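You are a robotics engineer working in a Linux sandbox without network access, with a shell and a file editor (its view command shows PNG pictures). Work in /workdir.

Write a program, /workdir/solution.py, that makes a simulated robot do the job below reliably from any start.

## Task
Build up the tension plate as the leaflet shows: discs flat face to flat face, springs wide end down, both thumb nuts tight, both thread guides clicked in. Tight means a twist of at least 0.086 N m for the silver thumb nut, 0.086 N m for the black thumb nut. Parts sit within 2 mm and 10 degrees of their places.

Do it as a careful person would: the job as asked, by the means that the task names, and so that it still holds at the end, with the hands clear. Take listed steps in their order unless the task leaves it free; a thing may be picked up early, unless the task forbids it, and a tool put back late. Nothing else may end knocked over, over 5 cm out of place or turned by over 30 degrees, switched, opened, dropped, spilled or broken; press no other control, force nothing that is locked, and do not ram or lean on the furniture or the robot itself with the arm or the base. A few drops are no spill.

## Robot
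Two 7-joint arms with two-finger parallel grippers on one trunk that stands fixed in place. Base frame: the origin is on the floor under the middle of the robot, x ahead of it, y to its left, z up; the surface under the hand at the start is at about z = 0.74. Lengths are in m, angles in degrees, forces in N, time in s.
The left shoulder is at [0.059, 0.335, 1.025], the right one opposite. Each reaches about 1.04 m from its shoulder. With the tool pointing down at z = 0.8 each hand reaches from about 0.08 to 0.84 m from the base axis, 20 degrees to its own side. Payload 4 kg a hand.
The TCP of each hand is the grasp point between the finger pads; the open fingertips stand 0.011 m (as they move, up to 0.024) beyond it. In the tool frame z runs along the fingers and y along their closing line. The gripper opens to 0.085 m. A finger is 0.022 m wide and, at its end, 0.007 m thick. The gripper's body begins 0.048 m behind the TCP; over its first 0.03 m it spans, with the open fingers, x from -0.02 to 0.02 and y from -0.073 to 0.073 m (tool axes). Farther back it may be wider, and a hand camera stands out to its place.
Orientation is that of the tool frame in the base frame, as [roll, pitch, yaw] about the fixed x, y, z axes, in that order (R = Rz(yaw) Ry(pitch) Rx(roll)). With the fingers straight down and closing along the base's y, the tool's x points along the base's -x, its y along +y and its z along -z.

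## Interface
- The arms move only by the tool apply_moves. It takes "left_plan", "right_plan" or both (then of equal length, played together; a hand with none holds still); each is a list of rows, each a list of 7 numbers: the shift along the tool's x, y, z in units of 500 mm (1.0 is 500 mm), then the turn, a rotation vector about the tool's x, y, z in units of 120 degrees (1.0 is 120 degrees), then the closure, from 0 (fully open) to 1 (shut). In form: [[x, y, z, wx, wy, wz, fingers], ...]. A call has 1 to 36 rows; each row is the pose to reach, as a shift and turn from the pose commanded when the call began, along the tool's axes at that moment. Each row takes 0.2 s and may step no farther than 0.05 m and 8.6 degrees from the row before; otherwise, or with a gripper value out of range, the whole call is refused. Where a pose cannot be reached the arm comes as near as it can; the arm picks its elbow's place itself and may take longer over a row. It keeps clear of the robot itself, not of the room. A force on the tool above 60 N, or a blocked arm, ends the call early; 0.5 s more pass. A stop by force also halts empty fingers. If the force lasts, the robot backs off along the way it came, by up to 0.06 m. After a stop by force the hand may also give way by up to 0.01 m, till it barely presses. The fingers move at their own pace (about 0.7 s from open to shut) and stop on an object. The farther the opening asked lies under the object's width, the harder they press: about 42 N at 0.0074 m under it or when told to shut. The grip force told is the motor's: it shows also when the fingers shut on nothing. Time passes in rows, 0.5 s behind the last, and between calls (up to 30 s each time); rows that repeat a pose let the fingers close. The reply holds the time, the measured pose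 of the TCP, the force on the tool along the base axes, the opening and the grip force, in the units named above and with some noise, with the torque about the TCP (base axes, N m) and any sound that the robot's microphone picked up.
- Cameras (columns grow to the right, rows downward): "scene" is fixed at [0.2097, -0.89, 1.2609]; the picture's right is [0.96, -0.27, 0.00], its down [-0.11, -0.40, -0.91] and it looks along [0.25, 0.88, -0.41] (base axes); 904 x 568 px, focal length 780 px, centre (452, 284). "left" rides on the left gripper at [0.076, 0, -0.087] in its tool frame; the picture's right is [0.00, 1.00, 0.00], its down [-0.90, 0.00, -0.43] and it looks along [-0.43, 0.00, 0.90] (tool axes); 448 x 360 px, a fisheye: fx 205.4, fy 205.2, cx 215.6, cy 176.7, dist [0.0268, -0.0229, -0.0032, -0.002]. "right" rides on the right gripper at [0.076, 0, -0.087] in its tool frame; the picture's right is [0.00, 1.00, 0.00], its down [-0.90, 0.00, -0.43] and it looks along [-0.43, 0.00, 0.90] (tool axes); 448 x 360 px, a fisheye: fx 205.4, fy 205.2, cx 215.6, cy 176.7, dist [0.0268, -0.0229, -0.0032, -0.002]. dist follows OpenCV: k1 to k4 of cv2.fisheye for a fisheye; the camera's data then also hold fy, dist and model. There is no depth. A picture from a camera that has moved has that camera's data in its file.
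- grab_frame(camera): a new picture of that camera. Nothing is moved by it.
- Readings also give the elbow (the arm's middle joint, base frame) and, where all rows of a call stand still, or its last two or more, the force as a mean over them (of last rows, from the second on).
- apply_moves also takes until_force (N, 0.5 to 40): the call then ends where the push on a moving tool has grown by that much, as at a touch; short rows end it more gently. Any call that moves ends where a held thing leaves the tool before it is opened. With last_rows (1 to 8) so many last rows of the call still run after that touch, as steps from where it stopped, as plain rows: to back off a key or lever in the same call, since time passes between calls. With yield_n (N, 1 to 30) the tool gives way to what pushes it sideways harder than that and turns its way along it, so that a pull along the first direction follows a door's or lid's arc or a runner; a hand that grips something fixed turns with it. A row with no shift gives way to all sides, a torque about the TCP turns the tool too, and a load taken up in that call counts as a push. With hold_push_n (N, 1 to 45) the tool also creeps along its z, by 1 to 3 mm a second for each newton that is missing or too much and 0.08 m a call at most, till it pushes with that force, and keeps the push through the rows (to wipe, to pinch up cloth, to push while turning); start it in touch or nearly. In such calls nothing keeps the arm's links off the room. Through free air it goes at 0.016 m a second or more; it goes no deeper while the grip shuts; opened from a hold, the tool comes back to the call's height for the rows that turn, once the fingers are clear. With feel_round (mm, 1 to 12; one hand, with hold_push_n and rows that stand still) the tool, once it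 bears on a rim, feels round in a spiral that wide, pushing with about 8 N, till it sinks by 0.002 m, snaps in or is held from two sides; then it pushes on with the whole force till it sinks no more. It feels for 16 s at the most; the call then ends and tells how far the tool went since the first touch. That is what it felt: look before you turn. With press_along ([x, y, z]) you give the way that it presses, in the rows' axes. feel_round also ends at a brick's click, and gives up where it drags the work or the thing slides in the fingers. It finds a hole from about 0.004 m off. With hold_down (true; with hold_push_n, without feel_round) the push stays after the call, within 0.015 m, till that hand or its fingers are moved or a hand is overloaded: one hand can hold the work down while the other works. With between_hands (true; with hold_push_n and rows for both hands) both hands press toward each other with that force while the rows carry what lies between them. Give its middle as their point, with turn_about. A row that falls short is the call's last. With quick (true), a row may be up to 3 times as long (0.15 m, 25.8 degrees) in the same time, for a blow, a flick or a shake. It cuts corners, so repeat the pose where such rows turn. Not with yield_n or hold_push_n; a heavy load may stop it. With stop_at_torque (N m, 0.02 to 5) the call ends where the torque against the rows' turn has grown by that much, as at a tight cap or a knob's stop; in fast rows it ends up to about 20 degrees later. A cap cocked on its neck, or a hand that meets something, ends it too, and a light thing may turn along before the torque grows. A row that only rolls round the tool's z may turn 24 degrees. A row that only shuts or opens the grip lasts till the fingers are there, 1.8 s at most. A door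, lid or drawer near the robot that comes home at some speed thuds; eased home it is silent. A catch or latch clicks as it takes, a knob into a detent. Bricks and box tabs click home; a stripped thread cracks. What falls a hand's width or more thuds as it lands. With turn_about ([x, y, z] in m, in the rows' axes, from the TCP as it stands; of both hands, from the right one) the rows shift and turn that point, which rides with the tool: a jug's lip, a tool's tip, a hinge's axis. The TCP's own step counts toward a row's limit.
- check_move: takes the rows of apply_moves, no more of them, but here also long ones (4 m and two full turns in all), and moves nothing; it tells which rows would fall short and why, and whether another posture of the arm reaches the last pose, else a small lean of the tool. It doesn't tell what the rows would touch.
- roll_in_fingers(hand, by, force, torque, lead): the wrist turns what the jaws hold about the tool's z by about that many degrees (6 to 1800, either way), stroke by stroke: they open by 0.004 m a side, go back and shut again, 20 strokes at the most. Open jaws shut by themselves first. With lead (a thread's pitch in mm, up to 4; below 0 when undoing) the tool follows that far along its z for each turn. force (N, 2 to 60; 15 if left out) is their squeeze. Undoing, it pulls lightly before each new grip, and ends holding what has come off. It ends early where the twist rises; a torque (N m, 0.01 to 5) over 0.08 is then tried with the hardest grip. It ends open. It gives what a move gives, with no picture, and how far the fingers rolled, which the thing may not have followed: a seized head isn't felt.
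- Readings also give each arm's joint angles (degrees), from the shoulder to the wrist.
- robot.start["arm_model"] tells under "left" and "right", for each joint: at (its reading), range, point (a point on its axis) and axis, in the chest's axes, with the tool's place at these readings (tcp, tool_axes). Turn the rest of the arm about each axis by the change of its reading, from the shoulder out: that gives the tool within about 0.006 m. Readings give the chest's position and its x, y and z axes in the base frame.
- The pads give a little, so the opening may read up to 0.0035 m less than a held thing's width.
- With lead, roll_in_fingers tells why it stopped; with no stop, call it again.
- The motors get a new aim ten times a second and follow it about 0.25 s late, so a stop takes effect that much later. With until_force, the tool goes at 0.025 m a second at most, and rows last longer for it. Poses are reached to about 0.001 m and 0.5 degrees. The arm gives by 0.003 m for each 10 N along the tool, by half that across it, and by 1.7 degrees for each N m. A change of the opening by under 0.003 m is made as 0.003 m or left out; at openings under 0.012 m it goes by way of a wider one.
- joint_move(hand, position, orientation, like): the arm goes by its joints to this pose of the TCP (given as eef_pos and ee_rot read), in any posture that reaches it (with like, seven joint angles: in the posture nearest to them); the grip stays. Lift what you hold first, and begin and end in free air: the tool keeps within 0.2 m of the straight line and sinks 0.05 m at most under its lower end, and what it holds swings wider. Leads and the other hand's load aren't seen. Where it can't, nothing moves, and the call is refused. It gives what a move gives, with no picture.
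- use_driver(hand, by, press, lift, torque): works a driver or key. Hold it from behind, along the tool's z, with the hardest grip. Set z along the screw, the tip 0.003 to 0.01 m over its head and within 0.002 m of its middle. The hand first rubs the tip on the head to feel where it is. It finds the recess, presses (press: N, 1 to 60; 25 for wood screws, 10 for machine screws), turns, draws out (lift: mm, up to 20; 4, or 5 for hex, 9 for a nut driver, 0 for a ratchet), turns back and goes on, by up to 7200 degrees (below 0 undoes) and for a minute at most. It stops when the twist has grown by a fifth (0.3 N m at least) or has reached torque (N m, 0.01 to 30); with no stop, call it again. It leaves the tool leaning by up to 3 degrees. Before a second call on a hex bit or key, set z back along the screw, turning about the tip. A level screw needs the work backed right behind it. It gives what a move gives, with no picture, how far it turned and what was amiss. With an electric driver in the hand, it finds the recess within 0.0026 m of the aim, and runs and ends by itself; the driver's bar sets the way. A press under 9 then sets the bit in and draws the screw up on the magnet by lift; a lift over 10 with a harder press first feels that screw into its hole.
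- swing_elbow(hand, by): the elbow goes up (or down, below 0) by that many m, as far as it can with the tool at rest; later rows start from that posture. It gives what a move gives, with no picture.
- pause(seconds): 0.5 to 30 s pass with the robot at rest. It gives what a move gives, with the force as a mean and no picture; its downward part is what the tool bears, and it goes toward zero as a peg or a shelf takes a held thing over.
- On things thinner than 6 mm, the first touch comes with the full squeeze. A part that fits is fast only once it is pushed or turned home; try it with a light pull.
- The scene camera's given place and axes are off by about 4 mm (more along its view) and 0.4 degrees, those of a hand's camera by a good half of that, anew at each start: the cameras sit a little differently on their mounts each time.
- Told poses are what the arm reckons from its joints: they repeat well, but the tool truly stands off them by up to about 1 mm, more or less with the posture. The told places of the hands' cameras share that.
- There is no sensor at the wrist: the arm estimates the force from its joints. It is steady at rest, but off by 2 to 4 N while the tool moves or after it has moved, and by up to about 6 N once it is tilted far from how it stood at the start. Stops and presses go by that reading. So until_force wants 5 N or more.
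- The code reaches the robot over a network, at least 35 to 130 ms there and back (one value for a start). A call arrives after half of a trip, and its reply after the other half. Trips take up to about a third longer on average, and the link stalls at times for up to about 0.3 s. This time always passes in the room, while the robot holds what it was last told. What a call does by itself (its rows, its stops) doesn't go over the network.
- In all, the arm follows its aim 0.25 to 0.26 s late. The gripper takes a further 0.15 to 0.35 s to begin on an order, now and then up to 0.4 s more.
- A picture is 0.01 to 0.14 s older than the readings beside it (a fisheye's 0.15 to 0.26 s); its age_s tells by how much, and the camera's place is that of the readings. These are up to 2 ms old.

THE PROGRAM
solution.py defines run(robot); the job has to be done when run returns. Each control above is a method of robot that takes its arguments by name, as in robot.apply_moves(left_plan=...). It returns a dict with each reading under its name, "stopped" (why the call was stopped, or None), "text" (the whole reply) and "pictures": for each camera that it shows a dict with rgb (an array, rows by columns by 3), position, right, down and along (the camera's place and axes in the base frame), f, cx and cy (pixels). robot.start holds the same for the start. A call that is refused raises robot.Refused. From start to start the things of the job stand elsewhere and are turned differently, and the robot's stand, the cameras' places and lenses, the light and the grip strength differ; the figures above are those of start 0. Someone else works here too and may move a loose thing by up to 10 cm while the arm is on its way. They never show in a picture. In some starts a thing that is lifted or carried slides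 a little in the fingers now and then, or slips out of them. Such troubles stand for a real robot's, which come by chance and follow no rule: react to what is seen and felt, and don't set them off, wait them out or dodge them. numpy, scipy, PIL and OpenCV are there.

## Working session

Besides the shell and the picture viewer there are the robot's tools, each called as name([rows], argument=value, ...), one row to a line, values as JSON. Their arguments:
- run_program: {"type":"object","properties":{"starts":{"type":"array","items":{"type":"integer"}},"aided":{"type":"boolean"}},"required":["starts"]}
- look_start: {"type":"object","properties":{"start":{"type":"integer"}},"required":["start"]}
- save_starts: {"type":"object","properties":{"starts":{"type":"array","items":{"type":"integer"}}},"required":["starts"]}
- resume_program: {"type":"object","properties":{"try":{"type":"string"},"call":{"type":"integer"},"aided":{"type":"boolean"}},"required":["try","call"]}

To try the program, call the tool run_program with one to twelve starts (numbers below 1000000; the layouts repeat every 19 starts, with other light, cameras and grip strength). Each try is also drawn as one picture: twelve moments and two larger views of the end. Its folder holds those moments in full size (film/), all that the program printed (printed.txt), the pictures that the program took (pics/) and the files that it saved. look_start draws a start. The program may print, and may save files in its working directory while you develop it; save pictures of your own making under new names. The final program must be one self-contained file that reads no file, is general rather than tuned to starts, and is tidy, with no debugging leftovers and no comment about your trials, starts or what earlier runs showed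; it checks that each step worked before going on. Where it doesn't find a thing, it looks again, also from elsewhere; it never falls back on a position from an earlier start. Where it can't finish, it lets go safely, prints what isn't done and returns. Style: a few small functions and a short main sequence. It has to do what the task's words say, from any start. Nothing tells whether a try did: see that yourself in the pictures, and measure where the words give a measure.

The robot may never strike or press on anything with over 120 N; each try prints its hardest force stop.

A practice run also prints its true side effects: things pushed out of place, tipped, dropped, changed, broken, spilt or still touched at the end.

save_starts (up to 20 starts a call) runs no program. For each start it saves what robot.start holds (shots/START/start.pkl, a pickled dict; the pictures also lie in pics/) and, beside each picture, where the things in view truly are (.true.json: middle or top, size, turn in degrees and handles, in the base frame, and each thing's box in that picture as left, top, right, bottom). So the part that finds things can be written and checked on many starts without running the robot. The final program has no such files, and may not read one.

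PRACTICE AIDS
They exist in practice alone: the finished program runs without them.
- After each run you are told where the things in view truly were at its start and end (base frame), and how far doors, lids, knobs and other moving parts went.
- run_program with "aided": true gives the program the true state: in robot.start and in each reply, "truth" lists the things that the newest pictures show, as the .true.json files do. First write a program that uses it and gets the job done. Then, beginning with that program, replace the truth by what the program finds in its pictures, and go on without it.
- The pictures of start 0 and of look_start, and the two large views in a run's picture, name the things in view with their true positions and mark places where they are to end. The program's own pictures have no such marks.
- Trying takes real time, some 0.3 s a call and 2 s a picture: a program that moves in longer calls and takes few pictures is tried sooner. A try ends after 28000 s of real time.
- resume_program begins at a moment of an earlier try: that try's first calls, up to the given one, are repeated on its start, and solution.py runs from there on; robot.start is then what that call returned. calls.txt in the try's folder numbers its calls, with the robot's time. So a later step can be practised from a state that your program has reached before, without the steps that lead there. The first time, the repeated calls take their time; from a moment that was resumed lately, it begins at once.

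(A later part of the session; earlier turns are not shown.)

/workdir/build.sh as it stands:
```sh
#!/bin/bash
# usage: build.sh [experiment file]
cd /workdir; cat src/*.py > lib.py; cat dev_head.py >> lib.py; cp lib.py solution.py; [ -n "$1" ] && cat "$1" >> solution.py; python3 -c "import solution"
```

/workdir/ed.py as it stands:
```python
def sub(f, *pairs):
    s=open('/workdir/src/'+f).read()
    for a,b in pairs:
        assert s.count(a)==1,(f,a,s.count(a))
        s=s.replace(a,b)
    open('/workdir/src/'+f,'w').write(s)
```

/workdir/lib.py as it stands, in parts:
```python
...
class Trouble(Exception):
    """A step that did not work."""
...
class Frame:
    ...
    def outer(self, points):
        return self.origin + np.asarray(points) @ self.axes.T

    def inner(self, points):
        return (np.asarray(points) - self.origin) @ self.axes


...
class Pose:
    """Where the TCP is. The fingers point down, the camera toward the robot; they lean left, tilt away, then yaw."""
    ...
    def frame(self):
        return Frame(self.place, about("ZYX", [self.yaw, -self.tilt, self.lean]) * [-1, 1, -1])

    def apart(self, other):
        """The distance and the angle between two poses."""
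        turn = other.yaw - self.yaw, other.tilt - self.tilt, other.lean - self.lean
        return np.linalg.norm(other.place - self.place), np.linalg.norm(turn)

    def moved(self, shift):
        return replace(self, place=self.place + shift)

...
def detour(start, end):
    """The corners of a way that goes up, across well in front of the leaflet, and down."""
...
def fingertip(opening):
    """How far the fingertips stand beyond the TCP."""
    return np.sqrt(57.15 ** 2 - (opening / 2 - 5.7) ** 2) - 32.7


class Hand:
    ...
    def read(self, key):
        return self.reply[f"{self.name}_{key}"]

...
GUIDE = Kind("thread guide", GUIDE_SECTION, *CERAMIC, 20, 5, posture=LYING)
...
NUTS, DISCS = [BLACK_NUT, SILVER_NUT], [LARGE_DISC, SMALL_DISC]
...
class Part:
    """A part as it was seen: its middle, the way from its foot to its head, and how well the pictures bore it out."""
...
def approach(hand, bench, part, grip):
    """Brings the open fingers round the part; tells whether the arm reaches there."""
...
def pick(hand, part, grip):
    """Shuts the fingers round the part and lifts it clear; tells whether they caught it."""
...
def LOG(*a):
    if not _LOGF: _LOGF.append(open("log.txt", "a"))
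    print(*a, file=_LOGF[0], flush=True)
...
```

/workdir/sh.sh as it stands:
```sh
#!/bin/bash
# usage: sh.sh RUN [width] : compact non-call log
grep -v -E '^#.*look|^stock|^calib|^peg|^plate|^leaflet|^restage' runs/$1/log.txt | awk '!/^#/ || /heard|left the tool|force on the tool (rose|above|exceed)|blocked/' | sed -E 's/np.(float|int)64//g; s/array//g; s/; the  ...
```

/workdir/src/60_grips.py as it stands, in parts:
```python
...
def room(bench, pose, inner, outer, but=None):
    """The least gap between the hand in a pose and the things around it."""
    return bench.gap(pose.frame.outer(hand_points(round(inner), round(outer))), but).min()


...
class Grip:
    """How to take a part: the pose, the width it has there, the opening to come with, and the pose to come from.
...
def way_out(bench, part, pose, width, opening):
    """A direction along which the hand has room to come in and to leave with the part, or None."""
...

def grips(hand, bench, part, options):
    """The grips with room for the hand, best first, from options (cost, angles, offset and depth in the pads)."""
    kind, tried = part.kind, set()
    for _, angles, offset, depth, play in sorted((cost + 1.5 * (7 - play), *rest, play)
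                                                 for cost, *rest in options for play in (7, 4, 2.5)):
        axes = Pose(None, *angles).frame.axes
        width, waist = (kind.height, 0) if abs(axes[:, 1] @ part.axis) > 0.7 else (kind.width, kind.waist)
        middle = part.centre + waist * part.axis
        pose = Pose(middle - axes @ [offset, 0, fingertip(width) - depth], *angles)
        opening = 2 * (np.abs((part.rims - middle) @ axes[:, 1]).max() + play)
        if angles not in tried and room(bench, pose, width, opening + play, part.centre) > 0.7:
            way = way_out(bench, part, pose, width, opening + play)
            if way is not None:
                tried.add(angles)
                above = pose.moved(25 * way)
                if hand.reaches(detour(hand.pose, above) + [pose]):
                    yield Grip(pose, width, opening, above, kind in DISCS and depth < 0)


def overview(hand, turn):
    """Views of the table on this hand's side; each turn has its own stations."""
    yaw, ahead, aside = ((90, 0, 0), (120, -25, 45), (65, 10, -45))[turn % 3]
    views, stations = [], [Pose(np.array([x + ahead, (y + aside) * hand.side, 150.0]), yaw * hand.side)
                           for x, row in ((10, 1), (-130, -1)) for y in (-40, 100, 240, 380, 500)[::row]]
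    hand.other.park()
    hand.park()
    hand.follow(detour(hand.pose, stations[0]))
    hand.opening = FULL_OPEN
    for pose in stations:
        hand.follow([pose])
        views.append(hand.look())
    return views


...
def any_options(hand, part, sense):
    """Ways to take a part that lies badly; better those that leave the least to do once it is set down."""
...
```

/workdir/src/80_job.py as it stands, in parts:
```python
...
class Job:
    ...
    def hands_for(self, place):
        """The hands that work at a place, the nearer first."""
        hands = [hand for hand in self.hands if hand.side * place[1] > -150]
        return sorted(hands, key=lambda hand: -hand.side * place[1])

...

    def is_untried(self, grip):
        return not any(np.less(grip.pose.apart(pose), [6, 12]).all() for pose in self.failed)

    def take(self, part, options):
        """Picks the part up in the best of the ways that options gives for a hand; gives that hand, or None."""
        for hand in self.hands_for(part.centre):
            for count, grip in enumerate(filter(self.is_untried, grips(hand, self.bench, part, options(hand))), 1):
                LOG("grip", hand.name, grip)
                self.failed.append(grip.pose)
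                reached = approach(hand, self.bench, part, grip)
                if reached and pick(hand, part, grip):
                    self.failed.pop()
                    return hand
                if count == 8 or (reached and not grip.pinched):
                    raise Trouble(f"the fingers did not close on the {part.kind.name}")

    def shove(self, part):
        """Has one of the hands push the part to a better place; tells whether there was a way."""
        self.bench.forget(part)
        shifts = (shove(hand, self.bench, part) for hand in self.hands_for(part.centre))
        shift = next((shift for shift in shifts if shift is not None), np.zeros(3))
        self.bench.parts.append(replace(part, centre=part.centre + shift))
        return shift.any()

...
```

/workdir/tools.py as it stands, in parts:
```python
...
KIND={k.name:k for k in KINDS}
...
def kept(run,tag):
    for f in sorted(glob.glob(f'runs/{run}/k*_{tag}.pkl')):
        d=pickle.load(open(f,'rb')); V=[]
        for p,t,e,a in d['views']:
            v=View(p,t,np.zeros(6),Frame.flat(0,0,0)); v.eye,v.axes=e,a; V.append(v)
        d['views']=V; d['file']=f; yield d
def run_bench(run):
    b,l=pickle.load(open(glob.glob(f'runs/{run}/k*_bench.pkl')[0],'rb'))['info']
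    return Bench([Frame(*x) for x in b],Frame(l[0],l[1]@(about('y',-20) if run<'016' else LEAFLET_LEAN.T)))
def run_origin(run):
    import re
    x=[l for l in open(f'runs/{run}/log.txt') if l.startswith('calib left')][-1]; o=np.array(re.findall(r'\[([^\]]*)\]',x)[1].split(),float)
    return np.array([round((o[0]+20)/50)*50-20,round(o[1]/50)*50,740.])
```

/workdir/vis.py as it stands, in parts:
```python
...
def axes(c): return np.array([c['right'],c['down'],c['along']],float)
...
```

```bash
cd /workdir && for r in $(ls -d runs/0[1-4]*_start{11,30,49,68,87} 2>/dev/null); do echo "## $r"; ./sh.sh ${r#runs/} 150 | awk '/===== thread guide/{p=1} /===== white/{p=0} p' | grep -E "^(inspect thread guide.*-> \[ ?[5-9][0-9]\.|grip|width|TROUBLE|shove)" | head -14; done 2>&1 | tail -75; cat tools.py | head -60
```

```text
inspect thread guide [82.2 -1.2 6.1] -> [82.0 -1.1 6.3] [-0.7 -0.6 0.] 0.4
grip right None
TROUBLE there is no room to take the thread guide
inspect thread guide [82.0 -1.1 6.3] -> [82.1 -1.0 6.3] [-0.7 -0.6 0.] 0.4
grip right None
TROUBLE there is no room to take the thread guide
## runs/016_start11
inspect thread guide [81.6 -0.8 6.1] 0.4 -> [81.8 -0.7 6.3] [-0.7 -0.6 0.] 0.4
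grip left [69.2, -7.8, 27.6], yaw=20, tilt=20, lean=0 o28.0, way=[-0.3, -0.1, 0.9]
width 13.0 13.0
grip right [-127.2, -15.9, 27.5], yaw=-164.0, tilt=25, lean=0.0 o26.9, way=[0.4, 0.1, 0.9]
width 13.0 13.0
grip right [147.3 , -256.2, 25.5], yaw=-120, tilt=-40, lean=0 o41.5, way=[-0.3, -0.5, 0.7]
width 26.3 26.0
grip left [-141.2, -35.0, 27.5], yaw=66.3, tilt=25, lean=0.0 o26.9, way=[-0.1, -0.3, 0.9]
width 13.0 13.0
## runs/019_start30
inspect thread guide [82.0 -1.0 6.1] 0.3 -> [81.7 -0.8 6.4] [-0.7 -0.6 0.] 0.4
grip right [65.8, -13.8, 29.7], yaw=-140, tilt=-30, lean=0 o21.7, way=[-0.3, -0.3, 0.8]
width 0.0 13.0
TROUBLE the fingers did not close on the thread guide
grip right [147.0, -255.5, 25.5], yaw=-120, tilt=-40, lean=0 o41.5, way=[-0.3, -0.5, 0.7]
width 26.5 26.0
grip right [-146.8 , -7.3, 27.5], yaw=-53.6, tilt=25, lean=0.0 o26.9, way=[-0.2, 0.3, 0.9]
width 12.9 13.0
inspect thread guide [64.8 14.9 13.] 0.4 -> [66.2 22.6 6.5] [-0.0 -1. 0.] 0.4
grip left [62.2, 22.6, 25.4], yaw=0, tilt=0, lean=0 o40.9, way=[0., 0., 1.]
width 25.8 26.0
grip left [-127.3, -26.9, 27.5], yaw=145.9, tilt=25, lean=0.0 o26.9, way=[0.3, -0.2, 0.9]
width 12.9 13.0
## runs/036_start49
inspect thread guide [81.8 -0.9 6.1] 0.4 -> [81.6 -1.3 6.4] [-0.7 -0.6 0.] 0.4
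grip right [66. , -14.5, 29.7], yaw=-140, tilt=-30, lean=0 o20.8, way=[-0.3, -0.3, 0.8], pinched=False
width 0.0 13.0
TROUBLE the fingers did not close on the thread guide
inspect thread guide [75.8 -1.0 13.] 0.4 -> [80.8 2.4 6.1] [-0.7 -0.6 0.] 0.5
grip left [68.6, -5.7, 27.4], yaw=30, tilt=20, lean=0 o21.2, way=[0., 0., 1.], pinched=False
width 12.7 13.0
grip right [-127.7, -18.2, 27.5], yaw=-164.7, tilt=25, lean=0.0 o26.9, way=[0.4, 0.1, 0.9], pinched=False
width 12.7 13.0
grip right [143.8, -264.5, 23.8], yaw=-110, tilt=-50, lean=0 o40.4, way=[-0.2, -0.7, 0.6], pinched=False
width 0.0 26.0
TROUBLE the fingers did not close on the thread guide
inspect thread guide [45.4 -282.7 13.] 0.3 -> [53. -283.1 6.5] [-0.9 0.1 0.] 0.5
grip right [46.1, -281.8, 25.9], yaw=-190, tilt=0, lean=0 o27.2, way=[-0., 0., 1.], pinched=False
## runs/038_start68
inspect thread guide [81.7 -1.0 6.4] 0.4 -> [81.6 -0.6 6.3] [-0.7 -0.6 0.] 0.4
grip right [65.9, -13.8, 29.7], yaw=-140, tilt=-30, lean=0 o20.8, way=[-0.3, -0.3, 0.8], pinched=False
width 12.4 13.0
TROUBLE the right hand did not get there stopped in row 19 right hand: the held thing left the tool
grip right [-125.0, 4.3, 27.5], yaw=-27.4, tilt=25, lean=0.0 o26.9, way=[-0.3, 0.1, 0.9], pinched=False
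TROUBLE the fingers met something beside the thread guide
grip right [145.8, -255.9, 25.5], yaw=-120, tilt=-40, lean=0 o41.7, way=[-0.3, -0.5, 0.7], pinched=False
width 26.5 26.0
grip right [-125.5, 3.8, 27.5], yaw=-26.7, tilt=25, lean=0.0 o26.9, way=[-0.3, 0.1, 0.9], pinched=False
TROUBLE the fingers met something beside the thread guide
grip left [-180.1 , 22.6, 25.9], yaw=150, tilt=0, lean=0 o28.6, way=[0., 0., 1.], pinched=False
width 12.8 13.0
grip right [-88.7, -34.9, 27.5], yaw=-90.0, tilt=25, lean=0.0 o26.9, way=[-0. , 0.4, 0.9], pinched=False
width 12.8 13.0
## runs/039_start87
inspect thread guide [75.6 -5.2 13.] 0.3 -> [82.6 -0.2 6.3] [-0.7 -0.6 0.] 0.3
grip right [66.9, -13.3, 29.7], yaw=-140, tilt=-30, lean=0 o17.8, way=[-0.3, -0.3, 0.8], pinched=False
width 0.0 13.0
TROUBLE the fingers did not close on the thread guide
grip right [148.1, -257.1, 24.0], yaw=-120, tilt=-50, lean=0 o41.7, way=[-0.3, -0.6, 0.6], pinched=False
width 26.4 26.0
grip right [-147.2, -9.1, 27.5], yaw=-54.5, tilt=25, lean=0.0 o26.9, way=[-0.2, 0.3, 0.9], pinched=False
width 12.9 13.0
inspect thread guide [75.8 1.6 13.] 0.3 -> [80.1 7.5 6.5] [-0.6 -0.8 0.] 0.4
grip left [65.6, -6.7, 29.8], yaw=40, tilt=30, lean=0 o23.0, way=[0., 0., 1.], pinched=False
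width 0.0 13.0
TROUBLE the fingers did not close on the thread guide
inspect thread guide [79. 2.5 13.] 0.3 -> [82.6 8.7 6.5] [-0.4 -0.8 0.] 0.3
grip left [66.9 , 14.4, 27.4], yaw=160, tilt=-30, lean=0 o35.5, way=[-0.4, 0.1, 0.8], pinched=False
from lib import *
import lib,pickle,glob,sys,time
def load(n):
    f=sorted(glob.glob(f'runs/00[567]_start{n}/data.pkl'))[-1]; d=pickle.load(open(f,'rb'))
    for h in SIDES:
        o,yaw=d[h]['plate']; F=d[h]['plate']=Frame(o*1000,about('z',yaw)); m=d[h]['mount']=np.r_[d[h]['mount'][:3]*1000,np.degrees(d[h]['mount'][3:])]
        for k in('cal','survey'): d[h][k]=[View(p,t,m,F) for p,t,_ in d[h][k]]
    o=d['left']['plate'].origin; T=d['T']=Frame(np.array([round((o[0]+20)/50)*50-20,round(o[1]/50)*50,740.]),np.eye(3))
    seen=[]
    for t in d['truth']:
        t['c']=T.inner(np.array(t['centre'])*1000)
        if not any(u['name']==t['name'] and np.linalg.norm(u['c']-t['c'])<5 for u in seen): seen.append(t)
    d['truth']=seen; d['views']=d['right']['survey']+d['left']['survey']; d['cal']=d['right']['cal']+d['left']['cal']
    return d
def ortho(v,c,w,h,z,res):
    P=grid(np.arange(c[0]+h,c[0]-h,-res),np.arange(c[1]+w,c[1]-w,-res),[z]).reshape(len(np.arange(c[0]+h,c[0]-h,-res)),-1,3)
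    return v.sample(v.rgb,P),P
def mosaic(V,c=(-40,0),w=560,h=200,z=5,res=1.25):
    best=None
    for v in V:
        im,P=ortho(v,c,w,h,z,res); d=P-v.eye; s=-d[...,2]/(d**2).sum(-1)*v.shows(P)
        if best is None: best=s;out=im
        else: k=s>best; out[k]=im[k]; best=np.maximum(best,s)
    return out
def save(f,im): cv2.imwrite(f,np.clip(im,0,255).astype(np.uint8)[:,:,::-1])
def tile(ims,n):
    H=max(i.shape[0] for i in ims);W=max(i.shape[1] for i in ims)
    ims=[np.pad(i,((0,H-i.shape[0]),(0,W-i.shape[1]),(0,0))) for i in ims]; ims+= [ims[0]*0]*(-len(ims)%n)
    return np.vstack([np.hstack(ims[i:i+n]) for i in range(0,len(ims),n)])
def label(im,t):
    im=np.ascontiguousarray(np.clip(im,0,255).astype(np.uint8)); cv2.putText(im,str(t),(4,16),0,.5,(255,0,0),1); return im
def crop(v,P,r=30,k=5):
    u=v.project(np.array(P,float)); M=np.array([[1/k,0,u[0]-r],[0,1/k,u[1]-r]])
    return cv2.warpAffine(v.rgb,M,(int(2*r*k),int(2*r*k)),flags=cv2.INTER_CUBIC|cv2.WARP_INVERSE_MAP),lambda Q:((v.project(np.asarray(Q))-u+r)*k)
def zoom(v,box=(165,170,265,270),k=3):
    x0,y0,x1,y1=box; return cv2.resize(v.rgb[y0:y1,x0:x1],None,fx=k,fy=k,interpolation=cv2.INTER_CUBIC)
KINDS=[k for k in vars(lib).values() if isinstance(k,Kind)]
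KIND={k.name:k for k in KINDS}
def scene(n):
    d=load(n); f=f'cache/bench{n}.pkl'; lib.LOG=lambda *a:None
    try: b=pickle.load(open(f,'rb'))
    except Exception:
        b=[find_board(d[h]['survey'],s) for h,s in SIDES.items()],find_leaflet([d[h]['cal'][k] for h in SIDES for k in (1,2,3,5)]); pickle.dump(b,open(f,'wb'))
    d['bench']=Bench(*b); d['parts']=[t for t in d['truth'] if t['name'] in KIND]; return d
def nearest(V,p,bench,k=4):
    p=np.array(p,float); return sorted((v for v in V if v.shows(p) and not bench.hides(p,v.eye)),key=lambda v:np.linalg.norm(v.eye-p))[:k]
def draw(v,part,r=24,k=3,txt=''):
    im,P=crop(v,part.centre,r,k); im=label(im,txt); t=unit(v.eye-part.centre); i=int(round(np.degrees(np.arccos(np.clip(t@part.axis,-1,1)))/5))
    p,_,w,_=(a[i] for a in part.kind.looks)
    for u in P(part.centre+p[w>0]@basis(part.axis,t)): cv2.circle(im,(int(round(u[0])),int(round(u[1]))),0,(255,0,255),-1)
    return im
def kept(run,tag):
    for f in sorted(glob.glob(f'runs/{run}/k*_{tag}.pkl')):
        d=pickle.load(open(f,'rb')); V=[]
        for p,t,e,a in d['views']:
            v=View(p,t,np.zeros(6),Frame.flat(0,0,0)); v.eye,v.axes=e,a; V.append(v)
        d['views']=V; d['file']=f; yield d
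def run_bench(run):
    b,l=pickle.load(open(glob.glob(f'runs/{run}/k*_bench.pkl')[0],'rb'))['info']
    return Bench([Frame(*x) for x in b],Frame(l[0],l[1]@(about('y',-20) if run<'016' else LEAFLET_LEAN.T)))
```

```bash
cd /workdir && python3 - <<'EOF'
from ed import sub
sub('60_grips.py',
('''def grips(hand, bench, part, options):
''','''def covers(part, pose, width):
    """Whether the pads reach past the part's axis somewhere near its waist, so that it can't squeeze out."""
    end = part.kind.height / 2 - 1
    heights = np.clip(part.kind.waist + np.array([-6, 0, 6]), -end, end)
    across, _, along = pose.frame.inner(part.centre + np.outer(heights, part.axis)).T
    return ((np.abs(across) < 10) & (along < fingertip(width) - 0.85)).any()


def grips(hand, bench, part, options):
'''),
('''        if angles not in tried and room(bench, pose, width, opening + play, part.centre) > 0.7:
''','''        pinched = kind in DISCS and depth < 0
        promising = angles not in tried and (pinched or covers(part, pose, width))
        if promising and room(bench, pose, width, opening + play, part.centre) > 0.7:
'''),
('above, kind in DISCS and depth < 0)','above, pinched)'))
EOF
./build.sh; cat > t45.py <<'EOF'
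from tools import *
lib.LOG=lambda *a:None
class H:
    def __init__(s,side): s.side=side; s.pose=Pose(np.zeros(3),0)
    def reaches(s,c): return True
for run in ('040_start106','040_start125','039_start87','038_start68','036_start49'):
    B=run_bench(run)
    d=next(d for d in kept(run,'close') if d['info'][0]=='thread guide' and np.linalg.norm(d['info'][2][:2]-[82,-1])<4)
    P=Part(GUIDE,d['info'][2],d['info'][3]); B.parts=[P]; print(run,P.centre,P.axis,B.leaflet.frame.origin)
    for side in (-1,1):
        t=time.time(); h=H(side); O=any_options(h,P,1)
        for g in islice(grips(h,B,P,O),3):
            q=g.pose.frame.inner(P.centre+(7 if g.width<20 else 0)*P.axis)
            print('  ',side,g.pose.yaw,g.pose.tilt,g.pose.lean,g.width,'off %.1f depth %.1f'%(q[0],fingertip(g.width)-q[2]),'askew %.0f'%np.degrees(np.arcsin(abs(P.axis@g.pose.frame.axes[:,1]))),'%.1fs'%(time.time()-t))
EOF
python3 t45.py
```

```text
040_start106 [81.08 -1.14  6.4 ] [-0.79 -0.61  0.  ] [93.5   3.75  0.  ]
   -1 0 10 0 13.0 off 0.0 depth 3.5 askew 38 22.4s
   -1 -170 -30 0 13.0 off -4.0 depth 1.7 askew 28 23.8s
   -1 0 20 0 13.0 off -0.0 depth 1.8 askew 38 24.7s
   1 20 10 0 13.0 off -4.0 depth 1.8 askew 18 5.7s
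   1 20 20 0 13.0 off 0.0 depth 1.8 askew 18 7.1s
   1 10 10 0 13.0 off -0.0 depth 3.5 askew 28 29.8s
040_start125 [81.7  -0.69  6.32] [-0.77 -0.63  0.  ] [94.   1.5  0. ]
   -1 0 10 0 13.0 off 0.0 depth 3.5 askew 39 25.6s
   -1 -170 -30 0 13.0 off -4.0 depth 1.7 askew 29 28.2s
   -1 0 20 0 13.0 off -0.0 depth 1.8 askew 39 29.8s
   1 20 10 0 13.0 off -4.0 depth 1.8 askew 19 7.8s
   1 20 20 0 13.0 off 0.0 depth 1.8 askew 19 9.4s
   1 10 10 0 13.0 off -0.0 depth 3.5 askew 29 34.5s
039_start87 [82.69 -0.26  6.37] [-0.77 -0.64  0.  ] [94.25  2.5   0.  ]
   -1 0 10 0 13.0 off 0.0 depth 3.5 askew 40 26.7s
   -1 0 20 0 13.0 off -0.0 depth 1.8 askew 40 30.8s
   -1 -170 -30 0 13.0 off -4.0 depth 1.8 askew 30 32.7s
   1 20 20 0 13.0 off 0.0 depth 1.8 askew 20 11.2s
   1 20 10 0 13.0 off -7.0 depth 1.8 askew 20 11.4s
   1 10 10 0 13.0 off -0.0 depth 3.5 askew 30 33.0s
038_start68 [81.68 -0.68  6.37] [-0.77 -0.64  0.  ] [93.75  1.25  0.  ]
   -1 0 10 0 13.0 off 0.0 depth 3.5 askew 40 27.7s
   -1 -170 -30 0 13.0 off -4.0 depth 1.8 askew 30 30.1s
   -1 0 20 0 13.0 off -0.0 depth 1.8 askew 40 31.5s
   1 20 20 0 13.0 off 0.0 depth 1.8 askew 20 9.4s
   1 20 10 0 13.0 off -7.0 depth 1.8 askew 20 11.5s
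   1 10 10 0 13.0 off -0.0 depth 3.5 askew 30 31.7s
036_start49 [81.68 -1.36  6.4 ] [-0.77 -0.64  0.  ] [94.38  2.25  0.  ]
   -1 0 10 0 13.0 off 0.0 depth 3.5 askew 40 25.2s
   -1 -170 -30 0 13.0 off -4.0 depth 1.8 askew 30 27.6s
   -1 0 20 0 13.0 off -0.0 depth 1.8 askew 40 29.1s
   1 20 10 0 13.0 off -4.0 depth 1.8 askew 20 7.2s
   1 20 20 0 13.0 off 0.0 depth 1.8 askew 20 8.8s
   1 10 10 0 13.0 off -0.0 depth 3.5 askew 30 30.8s
```

```bash
cd /workdir && python3 - <<'EOF'
from ed import sub
s=open('src/60_grips.py').read()
a=s.index('def grips(hand, bench, part, options):'); b=s.index('def overview(')
s=s[:a]+'''def ranked(hands, options):
    """Each hand's options (cost, angles, offset and depth in the pads) with each play of the fingers, best first."""
    choices = [(cost + 25 * rank + 1.5 * (7 - play), rank, *rest, play)
               for rank, hand in enumerate(hands) for cost, *rest in options(hand) for play in (7, 4, 2.5)]
    return ((hands[rank], *rest) for _, rank, *rest in sorted(choices))


def grips(hands, bench, part, options):
    """The grips that have room and are in reach, best first, each with its hand."""
    kind, tried = part.kind, set()
    for hand, angles, offset, depth, play in ranked(hands, options):
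        axes = Pose(None, *angles).frame.axes
        width, waist = (kind.height, 0) if abs(axes[:, 1] @ part.axis) > 0.7 else (kind.width, kind.waist)
        middle = part.centre + waist * part.axis
        pose = Pose(middle - axes @ [offset, 0, fingertip(width) - depth], *angles)
        opening = 2 * (np.abs((part.rims - middle) @ axes[:, 1]).max() + play)
        pinched = kind in DISCS and depth < 0
        promising = (hand, angles) not in tried and (pinched or covers(part, pose, width))
        if promising and room(bench, pose, width, opening + play, part.centre) > 0.7:
            way = way_out(bench, part, pose, width, opening + play)
            if way is not None:
                tried.add((hand, angles))
                above = pose.moved(25 * way)
                if hand.reaches(detour(hand.pose, above) + [pose]):
                    yield hand, Grip(pose, width, opening, above, pinched)


'''+s[b:]
open('src/60_grips.py','w').write(s)
s=open('src/80_job.py').read()
a=s.index('    def is_untried('); b=s.index('    def shove(')
s=s[:a]+'''    def is_untried(self, grip):
        return not any(np.less(grip.pose.apart(pose), [6, 12]).all() for pose in self.failed)

    def take(self, part, options):
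        """Picks the part up in the best of the ways that options gives for each hand; gives the hand, or None."""
        ways = grips(self.hands_for(part.centre), self.bench, part, options)
        for count, (hand, grip) in enumerate((way for way in ways if self.is_untried(way[1])), 1):
            LOG("grip", hand.name, grip)
            self.failed.append(grip.pose)
            reached = approach(hand, self.bench, part, grip)
            if reached and pick(hand, part, grip):
                self.failed.pop()
                return hand
            if count == 8 or (reached and not grip.pinched):
                raise Trouble(f"the fingers did not close on the {part.kind.name}")

'''+s[b:]
open('src/80_job.py','w').write(s)
EOF
./build.sh; cat > t45.py <<'EOF'
from tools import *
lib.LOG=lambda *a:None
class H:
    def __init__(s,side): s.side=side; s.pose=Pose(np.zeros(3),0)
    def reaches(s,c): return True
# replay every inspected part that led to a restage in runs 039/040 and compare the first grip
import re
for run in sorted(glob.glob('runs/040_*'))+['runs/039_start87','runs/039_start91','runs/039_start94']:
    L=[l for l in open(run+'/log.txt') if l.startswith(('inspect','restage','grip','====='))]
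    run=run[5:]; B=run_bench(run); K=list(kept(run,'close')); k=-1
    for i,l in enumerate(L):
        if l.startswith('====='): sense=-1 if 'lower' in l else 1
        if l.startswith('inspect'): k+=1
        if l.startswith('restage') and L[i+1].startswith('grip'):
            n,g,c,a,s=K[k]['info']
            if s<.25: continue
            P=Part(KIND[n],c,a); B.parts=[P]; t=time.time()
            hands=[H(sd) for sd in sorted((-1,1),key=lambda sd:-sd*c[1]) if sd*c[1]>-150]
            h,g=next(grips(hands,B,P,lambda h:any_options(h,P,sense)),(None,None))
            old=re.sub(r'np.\w+64|[()]','',L[i+1]); old=old.split()[1]+' '+' '.join(re.search(r'yaw=(\S+), tilt=(\S+), lean=(\S+),',old).groups())
            if g is None: print(run,n,'NONE',old); continue
            q=g.pose.frame.inner(P.centre+(P.kind.waist if g.width==P.kind.width else 0)*P.axis)
            print(run[4:],n[:12],c.round(),'|',old,'|',h.side,g.pose.yaw,g.pose.tilt,g.pose.lean,'off %.0f depth %.1f'%(q[0],fingertip(g.width)-q[2]),'askew %.0f'%np.degrees(np.arcsin(abs(P.axis@g.pose.frame.axes[:,1]))),'%.0fs'%(time.time()-t),flush=True)
EOF
python3 t45.py
```

```text
start100 thread guide [-100.  109.    6.] | left 110 0 0 | 1 110 0 0 off 0 depth 5.0 askew 5 0s
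start100 small beehiv [-181.  325.    7.] | left 110 -10 0 | 1 110 0 0 off 0 depth 3.0 askew 0 0s
start100 black thumb  [ -21. -238.   12.] | right -200 20 0 | -1 -200 20 0 off -0 depth 4.9 askew 1 0s
start106 thread guide [ 148. -251.    6.] | right -110 -50 0 | -1 -110 -50 0 off -4 depth 1.7 askew 90 6s
start106 thread guide [81. -1.  6.] | right -140 -30 0 | 1 20 10 0 off -4 depth 1.8 askew 18 25s
start106 thread guide [57. 31.  6.] | left 30 0 0 | 1 0 0 0 off 0 depth 5.0 askew 50 62s
start106 thread guide [63. 22.  6.] | left 30 0 0 | 1 10 10 0 off 7 depth 5.0 askew 20 6s
start112 thread guide [  13. -138.    6.] | right -120 0 0 | -1 -120 0 0 off 0 depth 5.0 askew 3 0s
start113 thread guide [167. 268.   6.] | left 140 -40 0 | 1 140 -40 0 off -7 depth 5.0 askew 89 4s
start113 black thumb  [53. 41. 13.] | left 180 -20 0 | 1 180 -20 0 off -4 depth 7.0 askew 3 2s
start125 thread guide [82. -1.  6.] | right -140 -30 0 | 1 20 10 0 off -4 depth 1.8 askew 19 26s
start125 thread guide [ 150. -250.    6.] | right -120 -40 0 | -1 -120 -40 0 off -7 depth 5.0 askew 81 9s
start38 thread guide [ 37. -43.  14.] | right 0 -10 0 | -1 0 -10 0 off 4 depth 3.5 askew 76 8s
start69 thread guide [-141. -324.    6.] | right -100 0 0 | -1 -100 0 0 off 0 depth 5.0 askew 0 0s
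start79 thread guide [-34.  75.  14.] | left 180 0 0 | 1 180 0 0 off 7 depth 5.0 askew 88 2s
start79 thread guide [-79.   3.   6.] | left 150 0 0 | 1 60 0 0 off 0 depth 5.0 askew 5 0s
start81 thread guide [-100.  109.    6.] | left 110 0 0 | 1 110 0 0 off 0 depth 5.0 askew 5 0s
start81 small beehiv [-181.  324.    7.] | left 110 -10 0 | 1 110 0 0 off 0 depth 3.0 askew 0 0s
start81 black thumb  [ -20. -238.   12.] | right -200 20 0 | -1 -200 20 0 off -0 depth 4.9 askew 1 0s
start85 thread guide [-38. -37.  14.] | right -180 -10 0 | -1 -180 -10 0 off -0 depth 5.0 askew 82 1s
start87 thread guide [83. -0.  6.] | right -140 -30 0 | 1 20 20 0 off 0 depth 1.8 askew 20 32s
start87 thread guide [ 153. -248.    6.] | right -120 -50 0 | -1 -120 -50 0 off -7 depth 5.0 askew 81 12s
start87 thread guide [80.  8.  6.] | left 40 30 0 | -1 -20 10 0 off -7 depth 1.8 askew 73 45s
start87 thread guide [117. 295.   7.] | left 160 -30 0 | 1 10 30 0 off 0 depth 5.0 askew 0 0s
start87 thread guide [117. 294.   7.] | left 0 20 0 | 1 10 30 0 off 0 depth 5.0 askew 0 0s
start94 thread guide [167. 267.   6.] | left 140 -40 0 | 1 140 -40 0 off -7 depth 5.0 askew 90 3s
start94 thread guide [-118.   36.    6.] | left 160 0 0 | 1 160 0 0 off 0 depth 5.0 askew 0 0s
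start94 black thumb  [52. 40. 13.] | left 180 -20 0 | 1 180 -20 0 off -4 depth 7.0 askew 3 2s
```

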